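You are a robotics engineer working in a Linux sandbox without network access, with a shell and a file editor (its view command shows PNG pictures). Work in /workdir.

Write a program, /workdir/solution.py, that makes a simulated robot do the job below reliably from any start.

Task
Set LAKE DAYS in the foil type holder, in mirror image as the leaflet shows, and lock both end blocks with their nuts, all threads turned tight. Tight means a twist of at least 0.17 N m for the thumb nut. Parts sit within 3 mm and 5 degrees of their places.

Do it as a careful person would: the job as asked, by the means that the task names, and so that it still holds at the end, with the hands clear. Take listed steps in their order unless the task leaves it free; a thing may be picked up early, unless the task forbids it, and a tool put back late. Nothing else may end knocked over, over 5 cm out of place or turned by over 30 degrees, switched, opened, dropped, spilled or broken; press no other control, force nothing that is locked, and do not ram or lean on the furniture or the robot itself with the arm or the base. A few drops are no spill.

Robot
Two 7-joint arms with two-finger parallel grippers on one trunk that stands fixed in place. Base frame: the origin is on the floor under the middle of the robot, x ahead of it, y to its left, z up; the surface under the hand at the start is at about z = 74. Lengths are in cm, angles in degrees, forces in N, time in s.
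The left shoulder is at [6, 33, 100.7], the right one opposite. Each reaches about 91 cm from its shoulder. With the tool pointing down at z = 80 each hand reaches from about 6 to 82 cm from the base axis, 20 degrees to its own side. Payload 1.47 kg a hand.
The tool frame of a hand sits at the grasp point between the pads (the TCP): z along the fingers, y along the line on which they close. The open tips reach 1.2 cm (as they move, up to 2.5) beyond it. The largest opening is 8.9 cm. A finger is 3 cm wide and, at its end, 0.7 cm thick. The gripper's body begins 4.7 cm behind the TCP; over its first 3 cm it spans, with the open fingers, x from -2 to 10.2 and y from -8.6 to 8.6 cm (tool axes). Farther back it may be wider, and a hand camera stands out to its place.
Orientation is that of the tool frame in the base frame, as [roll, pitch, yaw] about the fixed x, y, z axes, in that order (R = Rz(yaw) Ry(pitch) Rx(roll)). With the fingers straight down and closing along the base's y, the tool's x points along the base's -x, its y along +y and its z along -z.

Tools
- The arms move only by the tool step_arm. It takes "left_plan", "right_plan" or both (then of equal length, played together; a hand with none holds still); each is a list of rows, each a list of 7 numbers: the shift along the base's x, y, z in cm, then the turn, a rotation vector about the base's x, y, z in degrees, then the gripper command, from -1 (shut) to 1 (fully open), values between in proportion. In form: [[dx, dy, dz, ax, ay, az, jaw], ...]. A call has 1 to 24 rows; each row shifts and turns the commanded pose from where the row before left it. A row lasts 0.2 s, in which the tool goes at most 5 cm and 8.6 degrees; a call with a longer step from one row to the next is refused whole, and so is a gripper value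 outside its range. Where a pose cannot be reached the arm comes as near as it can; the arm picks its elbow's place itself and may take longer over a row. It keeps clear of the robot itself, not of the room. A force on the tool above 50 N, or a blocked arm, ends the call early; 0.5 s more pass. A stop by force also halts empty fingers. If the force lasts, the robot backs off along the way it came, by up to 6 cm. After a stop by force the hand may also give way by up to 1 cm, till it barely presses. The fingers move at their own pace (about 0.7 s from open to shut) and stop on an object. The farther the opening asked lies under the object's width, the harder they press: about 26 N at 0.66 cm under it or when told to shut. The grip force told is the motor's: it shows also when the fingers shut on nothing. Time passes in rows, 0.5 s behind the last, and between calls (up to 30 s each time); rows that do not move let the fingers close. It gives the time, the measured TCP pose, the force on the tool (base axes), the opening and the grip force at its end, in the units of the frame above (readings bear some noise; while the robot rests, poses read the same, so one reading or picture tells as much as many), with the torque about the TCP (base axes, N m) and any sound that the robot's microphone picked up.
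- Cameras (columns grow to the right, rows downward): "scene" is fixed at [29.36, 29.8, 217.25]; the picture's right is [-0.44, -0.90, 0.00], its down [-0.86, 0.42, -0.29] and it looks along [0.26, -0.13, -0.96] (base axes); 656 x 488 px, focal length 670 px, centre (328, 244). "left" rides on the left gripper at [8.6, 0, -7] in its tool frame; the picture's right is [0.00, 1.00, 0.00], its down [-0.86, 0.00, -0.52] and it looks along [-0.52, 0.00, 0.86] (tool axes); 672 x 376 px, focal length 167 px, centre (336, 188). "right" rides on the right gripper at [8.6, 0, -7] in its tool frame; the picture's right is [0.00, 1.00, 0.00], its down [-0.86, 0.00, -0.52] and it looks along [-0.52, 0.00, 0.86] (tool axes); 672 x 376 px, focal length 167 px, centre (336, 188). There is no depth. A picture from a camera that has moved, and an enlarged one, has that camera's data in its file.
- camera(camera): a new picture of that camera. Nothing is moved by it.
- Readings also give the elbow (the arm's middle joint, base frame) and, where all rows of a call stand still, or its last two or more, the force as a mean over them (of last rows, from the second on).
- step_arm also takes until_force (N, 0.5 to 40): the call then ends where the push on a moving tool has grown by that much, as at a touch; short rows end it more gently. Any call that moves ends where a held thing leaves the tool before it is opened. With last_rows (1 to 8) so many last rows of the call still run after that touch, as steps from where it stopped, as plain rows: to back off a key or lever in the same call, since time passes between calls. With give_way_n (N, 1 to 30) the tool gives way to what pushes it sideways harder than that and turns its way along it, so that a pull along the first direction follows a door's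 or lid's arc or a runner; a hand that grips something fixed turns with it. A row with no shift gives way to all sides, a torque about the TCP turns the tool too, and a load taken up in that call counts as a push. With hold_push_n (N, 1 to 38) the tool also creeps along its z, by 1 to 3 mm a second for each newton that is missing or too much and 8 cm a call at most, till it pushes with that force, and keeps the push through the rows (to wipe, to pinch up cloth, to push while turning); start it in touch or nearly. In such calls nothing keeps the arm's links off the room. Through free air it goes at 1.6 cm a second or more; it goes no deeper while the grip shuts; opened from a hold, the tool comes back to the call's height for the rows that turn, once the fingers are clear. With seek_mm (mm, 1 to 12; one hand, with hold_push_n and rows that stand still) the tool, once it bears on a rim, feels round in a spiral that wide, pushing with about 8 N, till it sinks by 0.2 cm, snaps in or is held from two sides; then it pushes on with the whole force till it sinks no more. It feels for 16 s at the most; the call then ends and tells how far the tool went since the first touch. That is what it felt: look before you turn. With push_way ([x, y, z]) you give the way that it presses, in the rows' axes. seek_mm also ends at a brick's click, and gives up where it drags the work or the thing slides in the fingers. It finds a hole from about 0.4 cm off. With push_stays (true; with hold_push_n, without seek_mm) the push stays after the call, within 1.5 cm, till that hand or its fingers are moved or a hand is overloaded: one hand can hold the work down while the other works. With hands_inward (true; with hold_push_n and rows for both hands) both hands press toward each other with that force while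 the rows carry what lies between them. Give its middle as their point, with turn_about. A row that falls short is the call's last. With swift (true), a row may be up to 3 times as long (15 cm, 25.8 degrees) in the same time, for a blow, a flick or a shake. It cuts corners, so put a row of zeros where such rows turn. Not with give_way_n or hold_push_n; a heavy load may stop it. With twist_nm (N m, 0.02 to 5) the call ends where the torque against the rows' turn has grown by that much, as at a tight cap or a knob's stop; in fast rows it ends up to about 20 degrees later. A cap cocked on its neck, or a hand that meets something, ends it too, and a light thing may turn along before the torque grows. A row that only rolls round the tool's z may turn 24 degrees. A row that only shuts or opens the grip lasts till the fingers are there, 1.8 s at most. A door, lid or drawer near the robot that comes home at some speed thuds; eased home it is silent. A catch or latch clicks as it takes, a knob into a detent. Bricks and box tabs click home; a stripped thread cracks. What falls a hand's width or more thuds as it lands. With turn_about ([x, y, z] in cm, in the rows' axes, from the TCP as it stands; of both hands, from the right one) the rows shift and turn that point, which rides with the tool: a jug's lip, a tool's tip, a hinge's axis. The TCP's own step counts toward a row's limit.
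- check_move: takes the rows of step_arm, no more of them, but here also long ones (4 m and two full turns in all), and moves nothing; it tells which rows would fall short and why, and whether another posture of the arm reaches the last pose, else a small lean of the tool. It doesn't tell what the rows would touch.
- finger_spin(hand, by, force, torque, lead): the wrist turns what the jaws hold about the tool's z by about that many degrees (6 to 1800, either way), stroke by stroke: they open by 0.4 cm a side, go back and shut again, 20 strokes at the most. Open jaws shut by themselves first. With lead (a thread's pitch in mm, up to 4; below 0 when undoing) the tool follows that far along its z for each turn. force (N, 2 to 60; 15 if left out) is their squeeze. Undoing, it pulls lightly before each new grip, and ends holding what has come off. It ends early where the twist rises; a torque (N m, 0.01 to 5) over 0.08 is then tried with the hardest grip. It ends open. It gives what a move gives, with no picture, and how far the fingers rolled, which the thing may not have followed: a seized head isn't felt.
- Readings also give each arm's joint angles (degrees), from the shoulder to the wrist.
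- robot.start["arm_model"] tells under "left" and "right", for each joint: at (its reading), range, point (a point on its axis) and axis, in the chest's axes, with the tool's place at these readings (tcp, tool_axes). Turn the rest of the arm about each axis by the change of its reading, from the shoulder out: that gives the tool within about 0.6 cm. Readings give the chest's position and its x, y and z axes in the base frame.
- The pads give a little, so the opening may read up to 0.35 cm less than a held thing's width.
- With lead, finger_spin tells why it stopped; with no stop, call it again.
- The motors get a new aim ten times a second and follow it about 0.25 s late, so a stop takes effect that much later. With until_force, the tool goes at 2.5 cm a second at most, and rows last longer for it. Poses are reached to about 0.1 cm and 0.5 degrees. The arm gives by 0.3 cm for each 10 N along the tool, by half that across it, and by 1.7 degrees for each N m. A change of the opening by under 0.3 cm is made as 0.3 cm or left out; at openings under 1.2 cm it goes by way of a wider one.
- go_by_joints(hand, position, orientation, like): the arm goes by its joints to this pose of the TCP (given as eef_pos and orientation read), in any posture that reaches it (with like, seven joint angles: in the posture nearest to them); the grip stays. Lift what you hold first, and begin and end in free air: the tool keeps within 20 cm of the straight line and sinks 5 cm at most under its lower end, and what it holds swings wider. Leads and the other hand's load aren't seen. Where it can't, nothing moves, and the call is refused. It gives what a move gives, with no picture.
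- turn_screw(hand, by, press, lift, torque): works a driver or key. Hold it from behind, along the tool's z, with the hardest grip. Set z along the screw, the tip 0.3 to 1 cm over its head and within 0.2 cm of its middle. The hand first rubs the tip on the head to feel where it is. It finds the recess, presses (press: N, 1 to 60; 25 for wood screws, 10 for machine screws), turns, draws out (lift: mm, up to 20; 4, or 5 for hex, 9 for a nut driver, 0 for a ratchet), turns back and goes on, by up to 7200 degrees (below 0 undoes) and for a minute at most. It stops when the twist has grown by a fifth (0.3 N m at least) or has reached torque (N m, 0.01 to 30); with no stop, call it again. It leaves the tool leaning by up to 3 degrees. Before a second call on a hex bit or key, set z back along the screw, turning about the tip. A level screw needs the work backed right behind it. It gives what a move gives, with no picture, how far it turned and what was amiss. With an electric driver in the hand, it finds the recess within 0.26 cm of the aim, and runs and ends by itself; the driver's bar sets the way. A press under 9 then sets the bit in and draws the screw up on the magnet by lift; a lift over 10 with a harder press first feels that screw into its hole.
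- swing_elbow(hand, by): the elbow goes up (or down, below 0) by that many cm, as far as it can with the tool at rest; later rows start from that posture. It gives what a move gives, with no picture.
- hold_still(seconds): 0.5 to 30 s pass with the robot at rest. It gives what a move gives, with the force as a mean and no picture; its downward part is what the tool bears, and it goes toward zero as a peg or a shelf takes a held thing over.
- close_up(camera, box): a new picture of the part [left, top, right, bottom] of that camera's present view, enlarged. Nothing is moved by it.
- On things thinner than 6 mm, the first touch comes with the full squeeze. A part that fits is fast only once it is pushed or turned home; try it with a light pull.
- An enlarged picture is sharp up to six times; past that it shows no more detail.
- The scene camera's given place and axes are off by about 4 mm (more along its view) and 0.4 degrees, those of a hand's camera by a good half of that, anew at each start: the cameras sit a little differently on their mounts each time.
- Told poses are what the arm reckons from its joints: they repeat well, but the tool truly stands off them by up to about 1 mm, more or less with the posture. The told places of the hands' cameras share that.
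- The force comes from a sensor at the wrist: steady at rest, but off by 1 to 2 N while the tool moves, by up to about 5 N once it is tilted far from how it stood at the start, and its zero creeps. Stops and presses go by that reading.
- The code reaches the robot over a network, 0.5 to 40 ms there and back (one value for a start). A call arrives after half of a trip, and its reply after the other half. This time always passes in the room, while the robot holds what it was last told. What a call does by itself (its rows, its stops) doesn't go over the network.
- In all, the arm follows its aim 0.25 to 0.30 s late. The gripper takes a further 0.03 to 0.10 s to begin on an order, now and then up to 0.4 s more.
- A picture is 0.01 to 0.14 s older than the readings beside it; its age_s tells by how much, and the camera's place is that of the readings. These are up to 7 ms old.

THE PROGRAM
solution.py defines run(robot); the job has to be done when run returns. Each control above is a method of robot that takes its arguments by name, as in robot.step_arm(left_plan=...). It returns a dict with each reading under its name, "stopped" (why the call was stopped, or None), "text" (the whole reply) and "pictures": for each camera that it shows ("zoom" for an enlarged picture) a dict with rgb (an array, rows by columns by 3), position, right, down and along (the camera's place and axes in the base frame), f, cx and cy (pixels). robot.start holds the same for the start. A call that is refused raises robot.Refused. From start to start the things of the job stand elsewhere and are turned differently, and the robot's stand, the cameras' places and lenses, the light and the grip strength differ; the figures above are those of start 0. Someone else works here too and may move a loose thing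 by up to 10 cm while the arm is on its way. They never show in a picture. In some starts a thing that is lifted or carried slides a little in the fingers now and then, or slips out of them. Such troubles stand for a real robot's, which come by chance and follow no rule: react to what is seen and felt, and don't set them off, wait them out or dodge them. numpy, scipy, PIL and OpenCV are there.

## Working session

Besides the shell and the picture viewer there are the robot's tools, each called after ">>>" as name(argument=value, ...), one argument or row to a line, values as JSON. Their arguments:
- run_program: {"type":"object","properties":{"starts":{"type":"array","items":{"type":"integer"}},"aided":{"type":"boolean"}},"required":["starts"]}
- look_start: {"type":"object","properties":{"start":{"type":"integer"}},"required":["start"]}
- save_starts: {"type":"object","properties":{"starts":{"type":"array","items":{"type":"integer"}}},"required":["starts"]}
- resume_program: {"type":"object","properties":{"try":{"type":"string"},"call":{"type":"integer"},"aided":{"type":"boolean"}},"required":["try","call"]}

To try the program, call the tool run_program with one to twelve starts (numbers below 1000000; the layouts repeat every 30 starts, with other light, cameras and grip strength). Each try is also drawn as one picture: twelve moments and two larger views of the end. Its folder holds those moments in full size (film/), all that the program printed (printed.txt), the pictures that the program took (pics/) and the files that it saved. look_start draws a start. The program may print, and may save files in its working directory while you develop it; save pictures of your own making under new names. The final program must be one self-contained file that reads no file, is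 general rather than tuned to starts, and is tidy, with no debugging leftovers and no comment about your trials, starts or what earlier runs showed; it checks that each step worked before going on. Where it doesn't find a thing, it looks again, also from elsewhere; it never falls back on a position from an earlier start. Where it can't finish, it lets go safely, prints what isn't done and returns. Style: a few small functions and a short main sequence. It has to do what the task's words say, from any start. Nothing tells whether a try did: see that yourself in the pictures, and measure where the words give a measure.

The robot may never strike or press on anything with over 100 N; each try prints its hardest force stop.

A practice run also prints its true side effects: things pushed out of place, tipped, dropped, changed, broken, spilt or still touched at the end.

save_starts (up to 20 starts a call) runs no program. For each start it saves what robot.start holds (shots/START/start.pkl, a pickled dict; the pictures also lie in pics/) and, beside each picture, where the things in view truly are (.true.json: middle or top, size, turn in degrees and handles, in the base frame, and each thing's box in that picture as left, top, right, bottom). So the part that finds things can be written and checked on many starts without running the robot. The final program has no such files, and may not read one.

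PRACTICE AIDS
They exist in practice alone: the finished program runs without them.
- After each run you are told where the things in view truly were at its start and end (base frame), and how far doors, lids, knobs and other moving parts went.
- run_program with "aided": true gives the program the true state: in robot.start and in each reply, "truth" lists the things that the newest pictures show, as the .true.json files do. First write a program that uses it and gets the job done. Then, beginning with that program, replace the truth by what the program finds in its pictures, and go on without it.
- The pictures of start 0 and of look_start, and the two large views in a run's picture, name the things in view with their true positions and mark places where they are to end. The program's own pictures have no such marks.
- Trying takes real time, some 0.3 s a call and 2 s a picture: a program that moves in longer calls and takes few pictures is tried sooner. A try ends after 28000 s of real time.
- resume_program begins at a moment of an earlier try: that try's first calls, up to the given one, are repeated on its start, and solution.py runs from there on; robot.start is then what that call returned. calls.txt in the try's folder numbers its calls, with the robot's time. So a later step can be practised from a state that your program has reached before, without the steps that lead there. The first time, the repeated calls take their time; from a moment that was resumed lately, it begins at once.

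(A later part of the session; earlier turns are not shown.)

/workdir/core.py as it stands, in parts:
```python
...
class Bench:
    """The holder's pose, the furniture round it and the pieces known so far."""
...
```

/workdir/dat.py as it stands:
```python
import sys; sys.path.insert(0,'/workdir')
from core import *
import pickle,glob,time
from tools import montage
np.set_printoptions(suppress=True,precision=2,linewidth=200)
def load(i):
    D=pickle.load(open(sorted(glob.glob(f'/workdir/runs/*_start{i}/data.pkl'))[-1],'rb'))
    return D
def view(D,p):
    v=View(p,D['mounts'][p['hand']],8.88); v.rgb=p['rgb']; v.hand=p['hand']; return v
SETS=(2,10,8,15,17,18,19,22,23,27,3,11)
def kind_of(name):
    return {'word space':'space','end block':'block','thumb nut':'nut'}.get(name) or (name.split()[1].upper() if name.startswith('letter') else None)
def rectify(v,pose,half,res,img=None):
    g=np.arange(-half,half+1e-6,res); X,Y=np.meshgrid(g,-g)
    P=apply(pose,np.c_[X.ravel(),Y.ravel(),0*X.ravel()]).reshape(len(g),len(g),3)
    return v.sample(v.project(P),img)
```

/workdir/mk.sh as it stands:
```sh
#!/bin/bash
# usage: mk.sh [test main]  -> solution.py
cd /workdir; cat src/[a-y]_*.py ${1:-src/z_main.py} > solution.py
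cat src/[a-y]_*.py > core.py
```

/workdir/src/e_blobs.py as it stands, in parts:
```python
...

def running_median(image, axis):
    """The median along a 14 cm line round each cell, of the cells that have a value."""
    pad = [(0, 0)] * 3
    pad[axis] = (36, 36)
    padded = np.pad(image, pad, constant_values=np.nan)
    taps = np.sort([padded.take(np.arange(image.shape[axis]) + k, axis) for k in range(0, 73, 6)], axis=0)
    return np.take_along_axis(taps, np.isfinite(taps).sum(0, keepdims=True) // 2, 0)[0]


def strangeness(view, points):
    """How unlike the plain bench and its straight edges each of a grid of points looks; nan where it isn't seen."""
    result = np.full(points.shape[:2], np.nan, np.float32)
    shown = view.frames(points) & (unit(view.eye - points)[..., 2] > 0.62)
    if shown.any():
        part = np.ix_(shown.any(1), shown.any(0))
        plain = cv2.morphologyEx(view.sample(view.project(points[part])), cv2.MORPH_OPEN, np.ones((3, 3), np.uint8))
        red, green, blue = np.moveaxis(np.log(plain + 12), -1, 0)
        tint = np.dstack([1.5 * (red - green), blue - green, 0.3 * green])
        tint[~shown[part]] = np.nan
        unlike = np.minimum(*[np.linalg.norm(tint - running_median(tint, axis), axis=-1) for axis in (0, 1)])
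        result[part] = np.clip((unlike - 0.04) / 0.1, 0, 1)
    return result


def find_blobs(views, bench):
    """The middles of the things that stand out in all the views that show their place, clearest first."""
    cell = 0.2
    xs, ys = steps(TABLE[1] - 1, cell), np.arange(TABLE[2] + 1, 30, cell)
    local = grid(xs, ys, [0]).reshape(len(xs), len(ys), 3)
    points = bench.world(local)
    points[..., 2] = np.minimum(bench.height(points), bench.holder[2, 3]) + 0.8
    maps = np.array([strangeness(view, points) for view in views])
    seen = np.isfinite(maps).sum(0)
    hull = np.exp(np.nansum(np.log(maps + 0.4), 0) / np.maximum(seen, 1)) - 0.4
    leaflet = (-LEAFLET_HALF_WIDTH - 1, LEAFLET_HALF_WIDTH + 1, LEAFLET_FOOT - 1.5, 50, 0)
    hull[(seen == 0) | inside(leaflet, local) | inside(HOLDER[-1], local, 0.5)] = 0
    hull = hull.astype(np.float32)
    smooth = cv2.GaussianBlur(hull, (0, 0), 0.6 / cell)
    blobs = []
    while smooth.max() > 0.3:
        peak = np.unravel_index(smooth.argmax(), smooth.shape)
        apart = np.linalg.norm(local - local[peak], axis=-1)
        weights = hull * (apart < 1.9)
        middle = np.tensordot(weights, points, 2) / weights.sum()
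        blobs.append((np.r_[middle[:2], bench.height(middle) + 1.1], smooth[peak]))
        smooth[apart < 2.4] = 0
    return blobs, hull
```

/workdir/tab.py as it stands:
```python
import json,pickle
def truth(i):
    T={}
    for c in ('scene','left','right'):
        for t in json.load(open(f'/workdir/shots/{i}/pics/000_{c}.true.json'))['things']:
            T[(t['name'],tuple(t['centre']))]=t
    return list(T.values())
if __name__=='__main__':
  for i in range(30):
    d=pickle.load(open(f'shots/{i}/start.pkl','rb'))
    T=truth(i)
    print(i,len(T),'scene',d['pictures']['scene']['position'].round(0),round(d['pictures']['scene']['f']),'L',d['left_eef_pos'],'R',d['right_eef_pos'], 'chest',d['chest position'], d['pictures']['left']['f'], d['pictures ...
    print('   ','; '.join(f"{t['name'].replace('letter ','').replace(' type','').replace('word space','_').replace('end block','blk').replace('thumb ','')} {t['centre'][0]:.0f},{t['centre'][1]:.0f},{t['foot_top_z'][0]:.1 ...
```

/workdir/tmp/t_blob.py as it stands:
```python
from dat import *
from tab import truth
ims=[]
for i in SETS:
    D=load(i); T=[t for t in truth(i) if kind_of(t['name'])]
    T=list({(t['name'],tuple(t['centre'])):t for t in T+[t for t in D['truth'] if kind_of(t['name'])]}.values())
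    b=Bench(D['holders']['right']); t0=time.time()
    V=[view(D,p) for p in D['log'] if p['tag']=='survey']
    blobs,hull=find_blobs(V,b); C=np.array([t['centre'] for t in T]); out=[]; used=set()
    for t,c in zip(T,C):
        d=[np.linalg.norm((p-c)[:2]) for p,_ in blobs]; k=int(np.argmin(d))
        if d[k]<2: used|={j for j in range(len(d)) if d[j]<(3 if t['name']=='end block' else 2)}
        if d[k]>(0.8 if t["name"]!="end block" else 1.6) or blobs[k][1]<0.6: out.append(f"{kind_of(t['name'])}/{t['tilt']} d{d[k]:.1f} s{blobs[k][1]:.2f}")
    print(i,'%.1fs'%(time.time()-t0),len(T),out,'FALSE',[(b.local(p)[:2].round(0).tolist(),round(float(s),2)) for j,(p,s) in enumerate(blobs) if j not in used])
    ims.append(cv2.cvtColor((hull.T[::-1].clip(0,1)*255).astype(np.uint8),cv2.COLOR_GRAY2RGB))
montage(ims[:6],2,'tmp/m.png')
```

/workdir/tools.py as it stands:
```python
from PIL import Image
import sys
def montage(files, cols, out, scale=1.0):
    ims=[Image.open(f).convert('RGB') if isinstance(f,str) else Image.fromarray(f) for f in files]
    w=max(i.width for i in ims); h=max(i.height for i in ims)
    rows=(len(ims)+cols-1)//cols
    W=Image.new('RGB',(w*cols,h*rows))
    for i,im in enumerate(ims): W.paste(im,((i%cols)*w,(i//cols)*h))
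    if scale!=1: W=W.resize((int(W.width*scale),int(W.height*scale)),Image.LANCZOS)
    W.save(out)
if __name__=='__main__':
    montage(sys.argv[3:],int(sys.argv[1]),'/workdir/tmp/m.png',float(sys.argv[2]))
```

View /workdir/tmp/m.png

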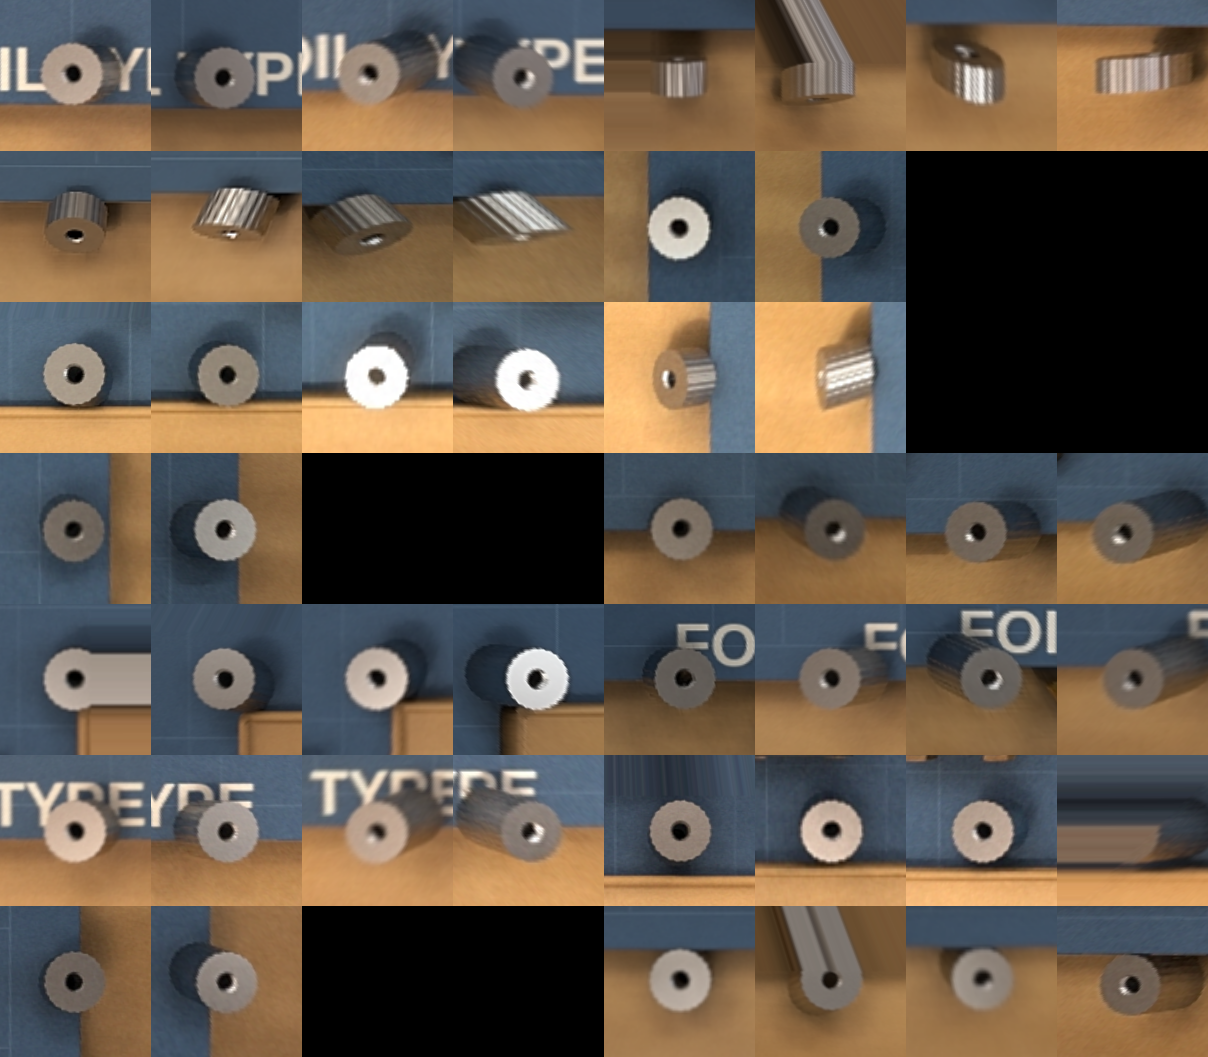

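```bash
cd /workdir && python3 - <<'EOF'
s=open('src/e_blobs.py').read()
a=s.index("def running_median"); b=s.index("def strangeness")
s=s[:a]+'''def unlike_its_line(tint, axis):
    """How far each cell's tint is from recurring three times, 3 to 8 cm away along this axis."""
    pad = [(0, 0)] * 3
    pad[axis] = (40, 40)
    padded, cells = np.pad(tint, pad, constant_values=np.nan), np.arange(tint.shape[axis]) + 40
    apart = [np.linalg.norm(padded.take(cells + side * step, axis) - tint, axis=-1)
             for side in (1, -1) for step in range(15, 41, 5)]
    return np.sort(apart, axis=0)[2]


'''+s[b:]
s=s.replace("np.minimum(*[np.linalg.norm(tint - running_median(tint, axis), axis=-1) for axis in (0, 1)])","np.fmin(unlike_its_line(tint, 0), unlike_its_line(tint, 1))")
s=s.replace("smooth.max() > 0.3","smooth.max() > 0.2")
open('src/e_blobs.py','w').write(s)
EOF
./mk.sh /dev/null; python3 tmp/t_blob.py | sed 's/\.0,/,/g; s/\.0\]/]/g'
```

```text
2 1.3s 17 ['A/90 d5.4 s0.58'] FALSE [([-14, 0], 0.63), ([-11, -0], 0.42), ([-5, -9], 0.4), ([0, 4], 0.39), ([12, -1], 0.38), ([-3, -9], 0.35), ([-37, 6], 0.33), ([37, 6], 0.32), ([-39, -11], 0.29), ([33, -37], 0.28), ([-18, 6], 0.27), ([-14, 2], 0.27), ([43, 29], 0.26), ([-11, 2], 0.25), ([-14, -2], 0.22), ([-37, -8], 0.21), ([-41, -11], 0.21), ([2, 6], 0.21)]
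10 1.1s 16 [] FALSE [([-41, -8], 0.61), ([5, -9], 0.53), ([-5, -9], 0.53), ([-3, -10], 0.52), ([-14, -0], 0.49), ([0, 4], 0.44), ([14, -1], 0.43), ([-36, 6], 0.38), ([15, -8], 0.33), ([18, 6], 0.32), ([37, 6], 0.32), ([43, 29], 0.32), ([-36, -9], 0.32), ([-11, 1], 0.29), ([15, 1], 0.27), ([12, -1], 0.26), ([-12, -2], 0.26), ([-14, 2], 0.24), ([41, -11], 0.24), ([-39, -11], 0.22), ([-36, 8], 0.21)]
8 1.1s 16 [] FALSE [([-14, -0], 0.61), ([14, -1], 0.49), ([-11, -0], 0.47), ([0, 4], 0.44), ([-3, -10], 0.41), ([12, -1], 0.39), ([-5, -9], 0.38), ([-37, 6], 0.36), ([37, 6], 0.33), ([18, 6], 0.3), ([-11, 2], 0.29), ([27, -11], 0.29), ([-41, -11], 0.28), ([-14, 2], 0.28), ([20, -11], 0.27), ([15, 1], 0.27), ([-34, -10], 0.26), ([-18, 6], 0.25), ([-38, -4], 0.24), ([-38, -7], 0.24), ([-14, -2], 0.24)]
15 1.0s 16 [] FALSE [([-14, -0], 0.57), ([33, -37], 0.52), ([15, -0], 0.52), ([43, 29], 0.5), ([4, -9], 0.45), ([-6, -9], 0.43), ([-11, 1], 0.42), ([0, 4], 0.41), ([-3, -10], 0.39), ([-38, -6], 0.37), ([-38, -2], 0.37), ([-41, -11], 0.34), ([14, 1], 0.33), ([23, 29], 0.29), ([31, -37], 0.28), ([-12, -1], 0.28), ([-18, 6], 0.24), ([-39, -11], 0.24), ([-8, -9], 0.23), ([14, -2], 0.22), ([12, -1], 0.22), ([-8, 0], 0.22), ([39, -11], 0.22), ([34, -36], 0.21), ([3, -9], 0.21), ([-13, 2], 0.2), ([-14, -2], 0.2), ([0, 1], 0.2)]
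17 1.0s 16 [] FALSE [([4, -9], 0.68), ([-14, 0], 0.59), ([-5, -9], 0.55), ([14, -1], 0.49), ([-3, -9], 0.48), ([-11, 0], 0.46), ([43, 29], 0.44), ([0, 4], 0.36), ([-13, 2], 0.36), ([-37, 6], 0.32), ([-39, -11], 0.3), ([12, -1], 0.28), ([23, 29], 0.27), ([-13, -2], 0.27), ([-11, 2], 0.27), ([14, 1], 0.27), ([40, -11], 0.26), ([-41, -11], 0.23), ([-8, 1], 0.23), ([18, 6], 0.22), ([43, 28], 0.21)]
18 1.1s 16 [] FALSE [([34, -2], 0.68), ([36, 3], 0.67), ([-3, -10], 0.51), ([-14, -0], 0.51), ([34, -12], 0.51), ([14, -1], 0.5), ([-37, -36], 0.48), ([-5, -9], 0.47), ([-37, 6], 0.46), ([-11, -0], 0.45), ([-29, -13], 0.42), ([0, 4], 0.4), ([12, -1], 0.39), ([-13, 2], 0.34), ([-11, 2], 0.34), ([-39, -12], 0.33), ([15, 1], 0.33), ([37, 5], 0.33), ([-34, -12], 0.3), ([-37, 4], 0.29), ([-36, -4], 0.29), ([-39, -37], 0.27), ([-37, -8], 0.27), ([-37, -35], 0.27), ([-33, -37], 0.26), ([18, 6], 0.25), ([-9, 0], 0.24), ([-33, 5], 0.22), ([43, 29], 0.21), ([40, -11], 0.21), ([37, -5], 0.2), ([-5, 1], 0.2), ([37, -8], 0.2), ([34, 7], 0.2)]
19 1.0s 16 [] FALSE [([-14, 0], 0.57), ([14, -12], 0.48), ([41, -8], 0.47), ([43, 29], 0.44), ([-5, -9], 0.44), ([4, -9], 0.43), ([-11, 1], 0.42), ([14, -1], 0.42), ([0, 4], 0.42), ([-37, 7], 0.37), ([-30, 12], 0.36), ([-3, -10], 0.36), ([-39, -11], 0.34), ([23, 29], 0.32), ([37, 6], 0.3), ([-12, -1], 0.28), ([-13, 2], 0.26), ([12, -1], 0.25), ([40, -11], 0.24), ([-37, -8], 0.24), ([3, -9], 0.22), ([-41, -11], 0.22), ([-9, 1], 0.21), ([37, -8], 0.21), ([18, 6], 0.2)]
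22 1.0s 17 ['D/0 d6.3 s0.22'] FALSE [([31, -12], 0.65), ([-13, -0], 0.58), ([5, -9], 0.48), ([-39, -11], 0.46), ([15, -1], 0.46), ([43, 28], 0.42), ([-5, -9], 0.41), ([37, 6], 0.38), ([0, 5], 0.38), ([39, -11], 0.38), ([-11, -1], 0.36), ([-3, -10], 0.34), ([-37, 6], 0.32), ([12, -1], 0.32), ([14, 1], 0.31), ([-41, -11], 0.31), ([-18, 6], 0.29), ([3, -9], 0.28), ([-12, -2], 0.25), ([41, -11], 0.24), ([-14, 2], 0.23), ([-11, 2], 0.22), ([-37, -8], 0.22)]
23 1.0s 16 [] FALSE [([-14, -0], 0.53), ([14, -1], 0.47), ([4, -9], 0.4), ([14, 1], 0.38), ([-5, -9], 0.37), ([37, 6], 0.36), ([12, -1], 0.36), ([0, 4], 0.36), ([-37, 6], 0.36), ([-39, -11], 0.34), ([-11, 0], 0.32), ([-3, -9], 0.31), ([43, 29], 0.3), ([-12, -2], 0.29), ([-14, 2], 0.25), ([-41, -11], 0.25), ([-14, 17], 0.24), ([40, -11], 0.22), ([37, 4], 0.21), ([18, 6], 0.21), ([-14, -2], 0.2)]
27 1.0s 16 [] FALSE [([-14, -0], 0.58), ([-39, -11], 0.51), ([-11, -0], 0.43), ([5, -9], 0.42), ([1, -12], 0.39), ([-3, -10], 0.38), ([-18, 6], 0.37), ([12, -1], 0.37), ([0, 4], 0.33), ([3, -9], 0.3), ([-11, 1], 0.3), ([43, 29], 0.3), ([-8, 0], 0.25), ([-14, 2], 0.24), ([31, -3], 0.24), ([-37, 6], 0.22), ([-36, -9], 0.21), ([14, -0], 0.21)]
3 1.1s 16 [] FALSE [([-38, -8], 0.82), ([-14, 0], 0.58), ([5, -9], 0.5), ([14, -1], 0.49), ([-44, 13], 0.44), ([-5, -9], 0.43), ([0, 4], 0.41), ([-12, 0], 0.4), ([-38, -4], 0.39), ([43, 29], 0.38), ([37, 6], 0.37), ([12, -1], 0.37), ([38, -6], 0.36), ([-37, 6], 0.31), ([14, 1], 0.3), ([-3, -9], 0.28), ([40, -10], 0.27), ([-41, -11], 0.25), ([-37, 4], 0.25), ([-13, 2], 0.24), ([3, -9], 0.23), ([-12, -1], 0.22), ([-39, -11], 0.22), ([38, -9], 0.22), ([-18, 6], 0.21), ([2, 7], 0.21), ([14, -3], 0.21)]
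11 1.1s 16 [] FALSE [([-14, -0], 0.67), ([-38, -7], 0.59), ([-38, -5], 0.55), ([14, -1], 0.55), ([-3, -10], 0.53), ([31, 5], 0.52), ([36, 6], 0.49), ([43, 29], 0.48), ([-11, -1], 0.47), ([-44, 8], 0.46), ([-5, -9], 0.44), ([32, 4], 0.41), ([0, 4], 0.4), ([-13, 2], 0.4), ([12, -1], 0.38), ([-37, 6], 0.36), ([-11, 2], 0.36), ([-13, -2], 0.34), ([15, 1], 0.32), ([43, 28], 0.28), ([41, -11], 0.27), ([18, 6], 0.26), ([-39, -11], 0.24), ([-8, -0], 0.22), ([41, -6], 0.21), ([37, -8], 0.21), ([23, 29], 0.21), ([-1, 1], 0.21)]
```

View /workdir/tmp/m.png

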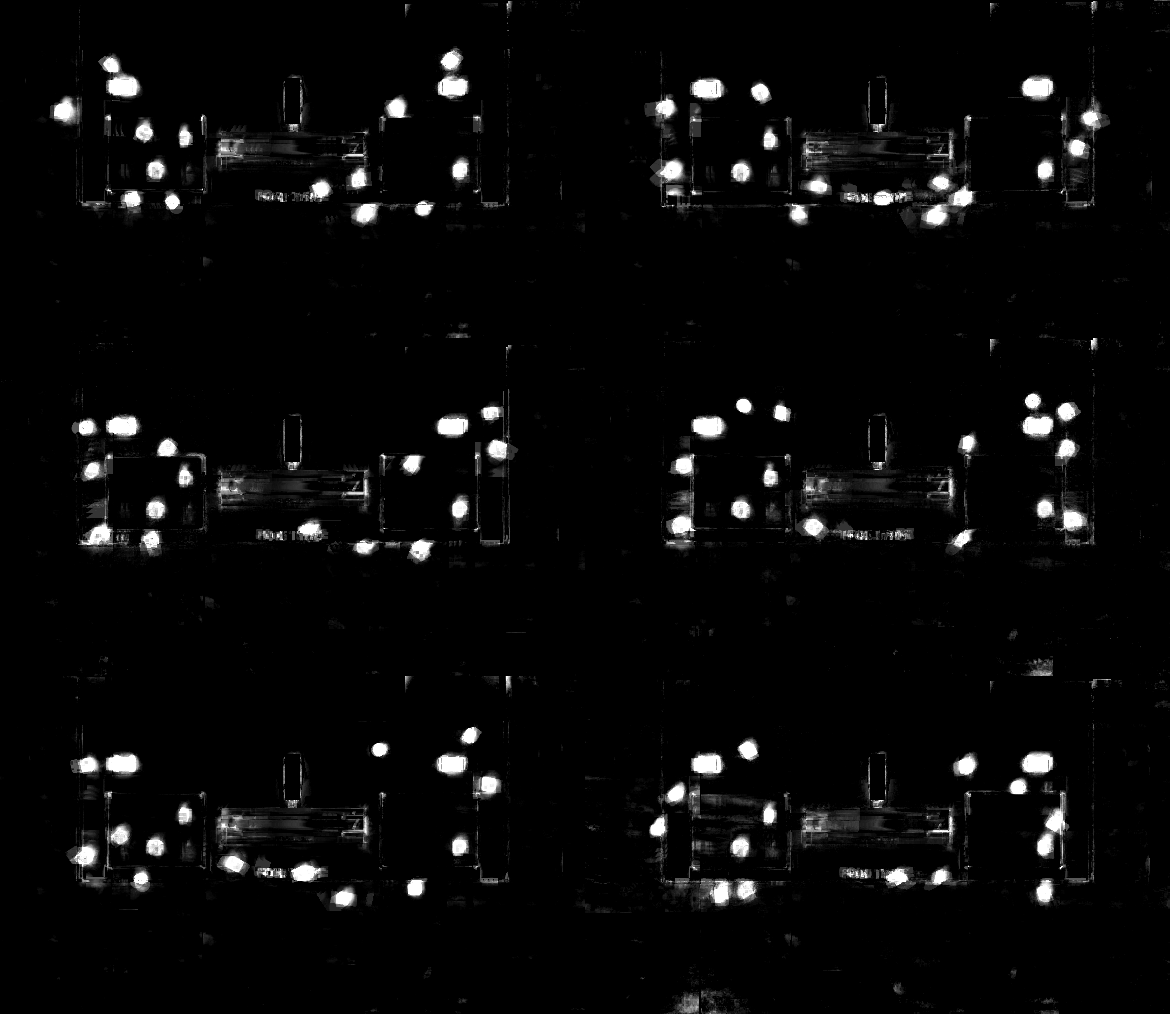

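```bash
cd /workdir && sed -i 's/(unlike - 0.04) \/ 0.1/(unlike - 0.07) \/ 0.1/; s/smooth.max() > 0.2/smooth.max() > 0.3/' src/e_blobs.py && ./mk.sh /dev/null && cat > tmp/t_blob.py <<'EOF'
from dat import *
from tab import truth
for i in SETS:
    D=load(i); T=[t for t in truth(i) if kind_of(t['name'])]
    T=list({(t['name'],tuple(t['centre'])):t for t in T+[t for t in D['truth'] if kind_of(t['name'])]}.values())
    b=Bench(D['holders']['right'])
    V=[view(D,p) for p in D['log'] if p['tag']=='survey']
    blobs=find_blobs(V,b)[0]; out=[]; used=set()
    for t in T:
        d=[np.linalg.norm((p-t['centre'])[:2]) for p,_ in blobs]; k=int(np.argmin(d))
        if d[k]<2: used|={j for j in range(len(d)) if d[j]<(3.3 if t['name']=='end block' else 2)}; out.append((round(float(blobs[k][1]),2),kind_of(t['name']),round(float(d[k]),1)))
    F=[round(float(s),2) for j,(p,s) in enumerate(blobs) if j not in used]
    print(i,len(out),sorted(out)[:2],'maxd',max(o[2] for o in out if o[1]!='block'),max(o[2] for o in out),'false',len(F),F[:3])
EOF
python3 tmp/t_blob.py
```

```text
2 16 [(0.75, 'F', 0.3), (0.76, 'N', 0.5)] maxd 0.5 0.5 false 1 [0.39]
10 16 [(0.79, 'F', 0.0), (0.79, 'N', 0.3)] maxd 0.4 0.6 false 5 [0.47, 0.4, 0.39]
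8 16 [(0.76, 'F', 0.3), (0.8, 'N', 0.3)] maxd 0.7 0.7 false 2 [0.37, 0.32]
15 16 [(0.76, 'F', 0.1), (0.8, 'N', 0.2)] maxd 0.5 0.8 false 5 [0.34, 0.34, 0.32]
17 16 [(0.75, 'F', 0.2), (0.76, 'N', 0.4)] maxd 0.5 0.5 false 4 [0.58, 0.44, 0.37]
18 16 [(0.82, 'K', 0.3), (0.84, 'N', 0.4)] maxd 0.5 0.5 false 6 [0.51, 0.48, 0.37]
19 16 [(0.73, 'F', 0.1), (0.84, 'N', 0.5)] maxd 0.5 0.5 false 4 [0.34, 0.32, 0.31]
22 16 [(0.74, 'N', 0.3), (0.78, 'L', 0.2)] maxd 0.4 0.8 false 4 [0.43, 0.35, 0.34]
23 16 [(0.8, 'F', 0.0), (0.81, 'N', 0.1)] maxd 0.3 0.8 false 3 [0.31, 0.31, 0.3]
27 16 [(0.79, 'F', 0.4), (0.81, 'N', 0.4)] maxd 0.6 0.6 false 3 [0.36, 0.34, 0.31]
3 16 [(0.74, 'F', 0.3), (0.75, 'N', 0.4)] maxd 0.4 0.8 false 4 [0.66, 0.38, 0.35]
11 16 [(0.85, 'F', 0.1), (0.86, 'A', 0.3)] maxd 0.5 1.1 false 5 [0.47, 0.37, 0.36]
```

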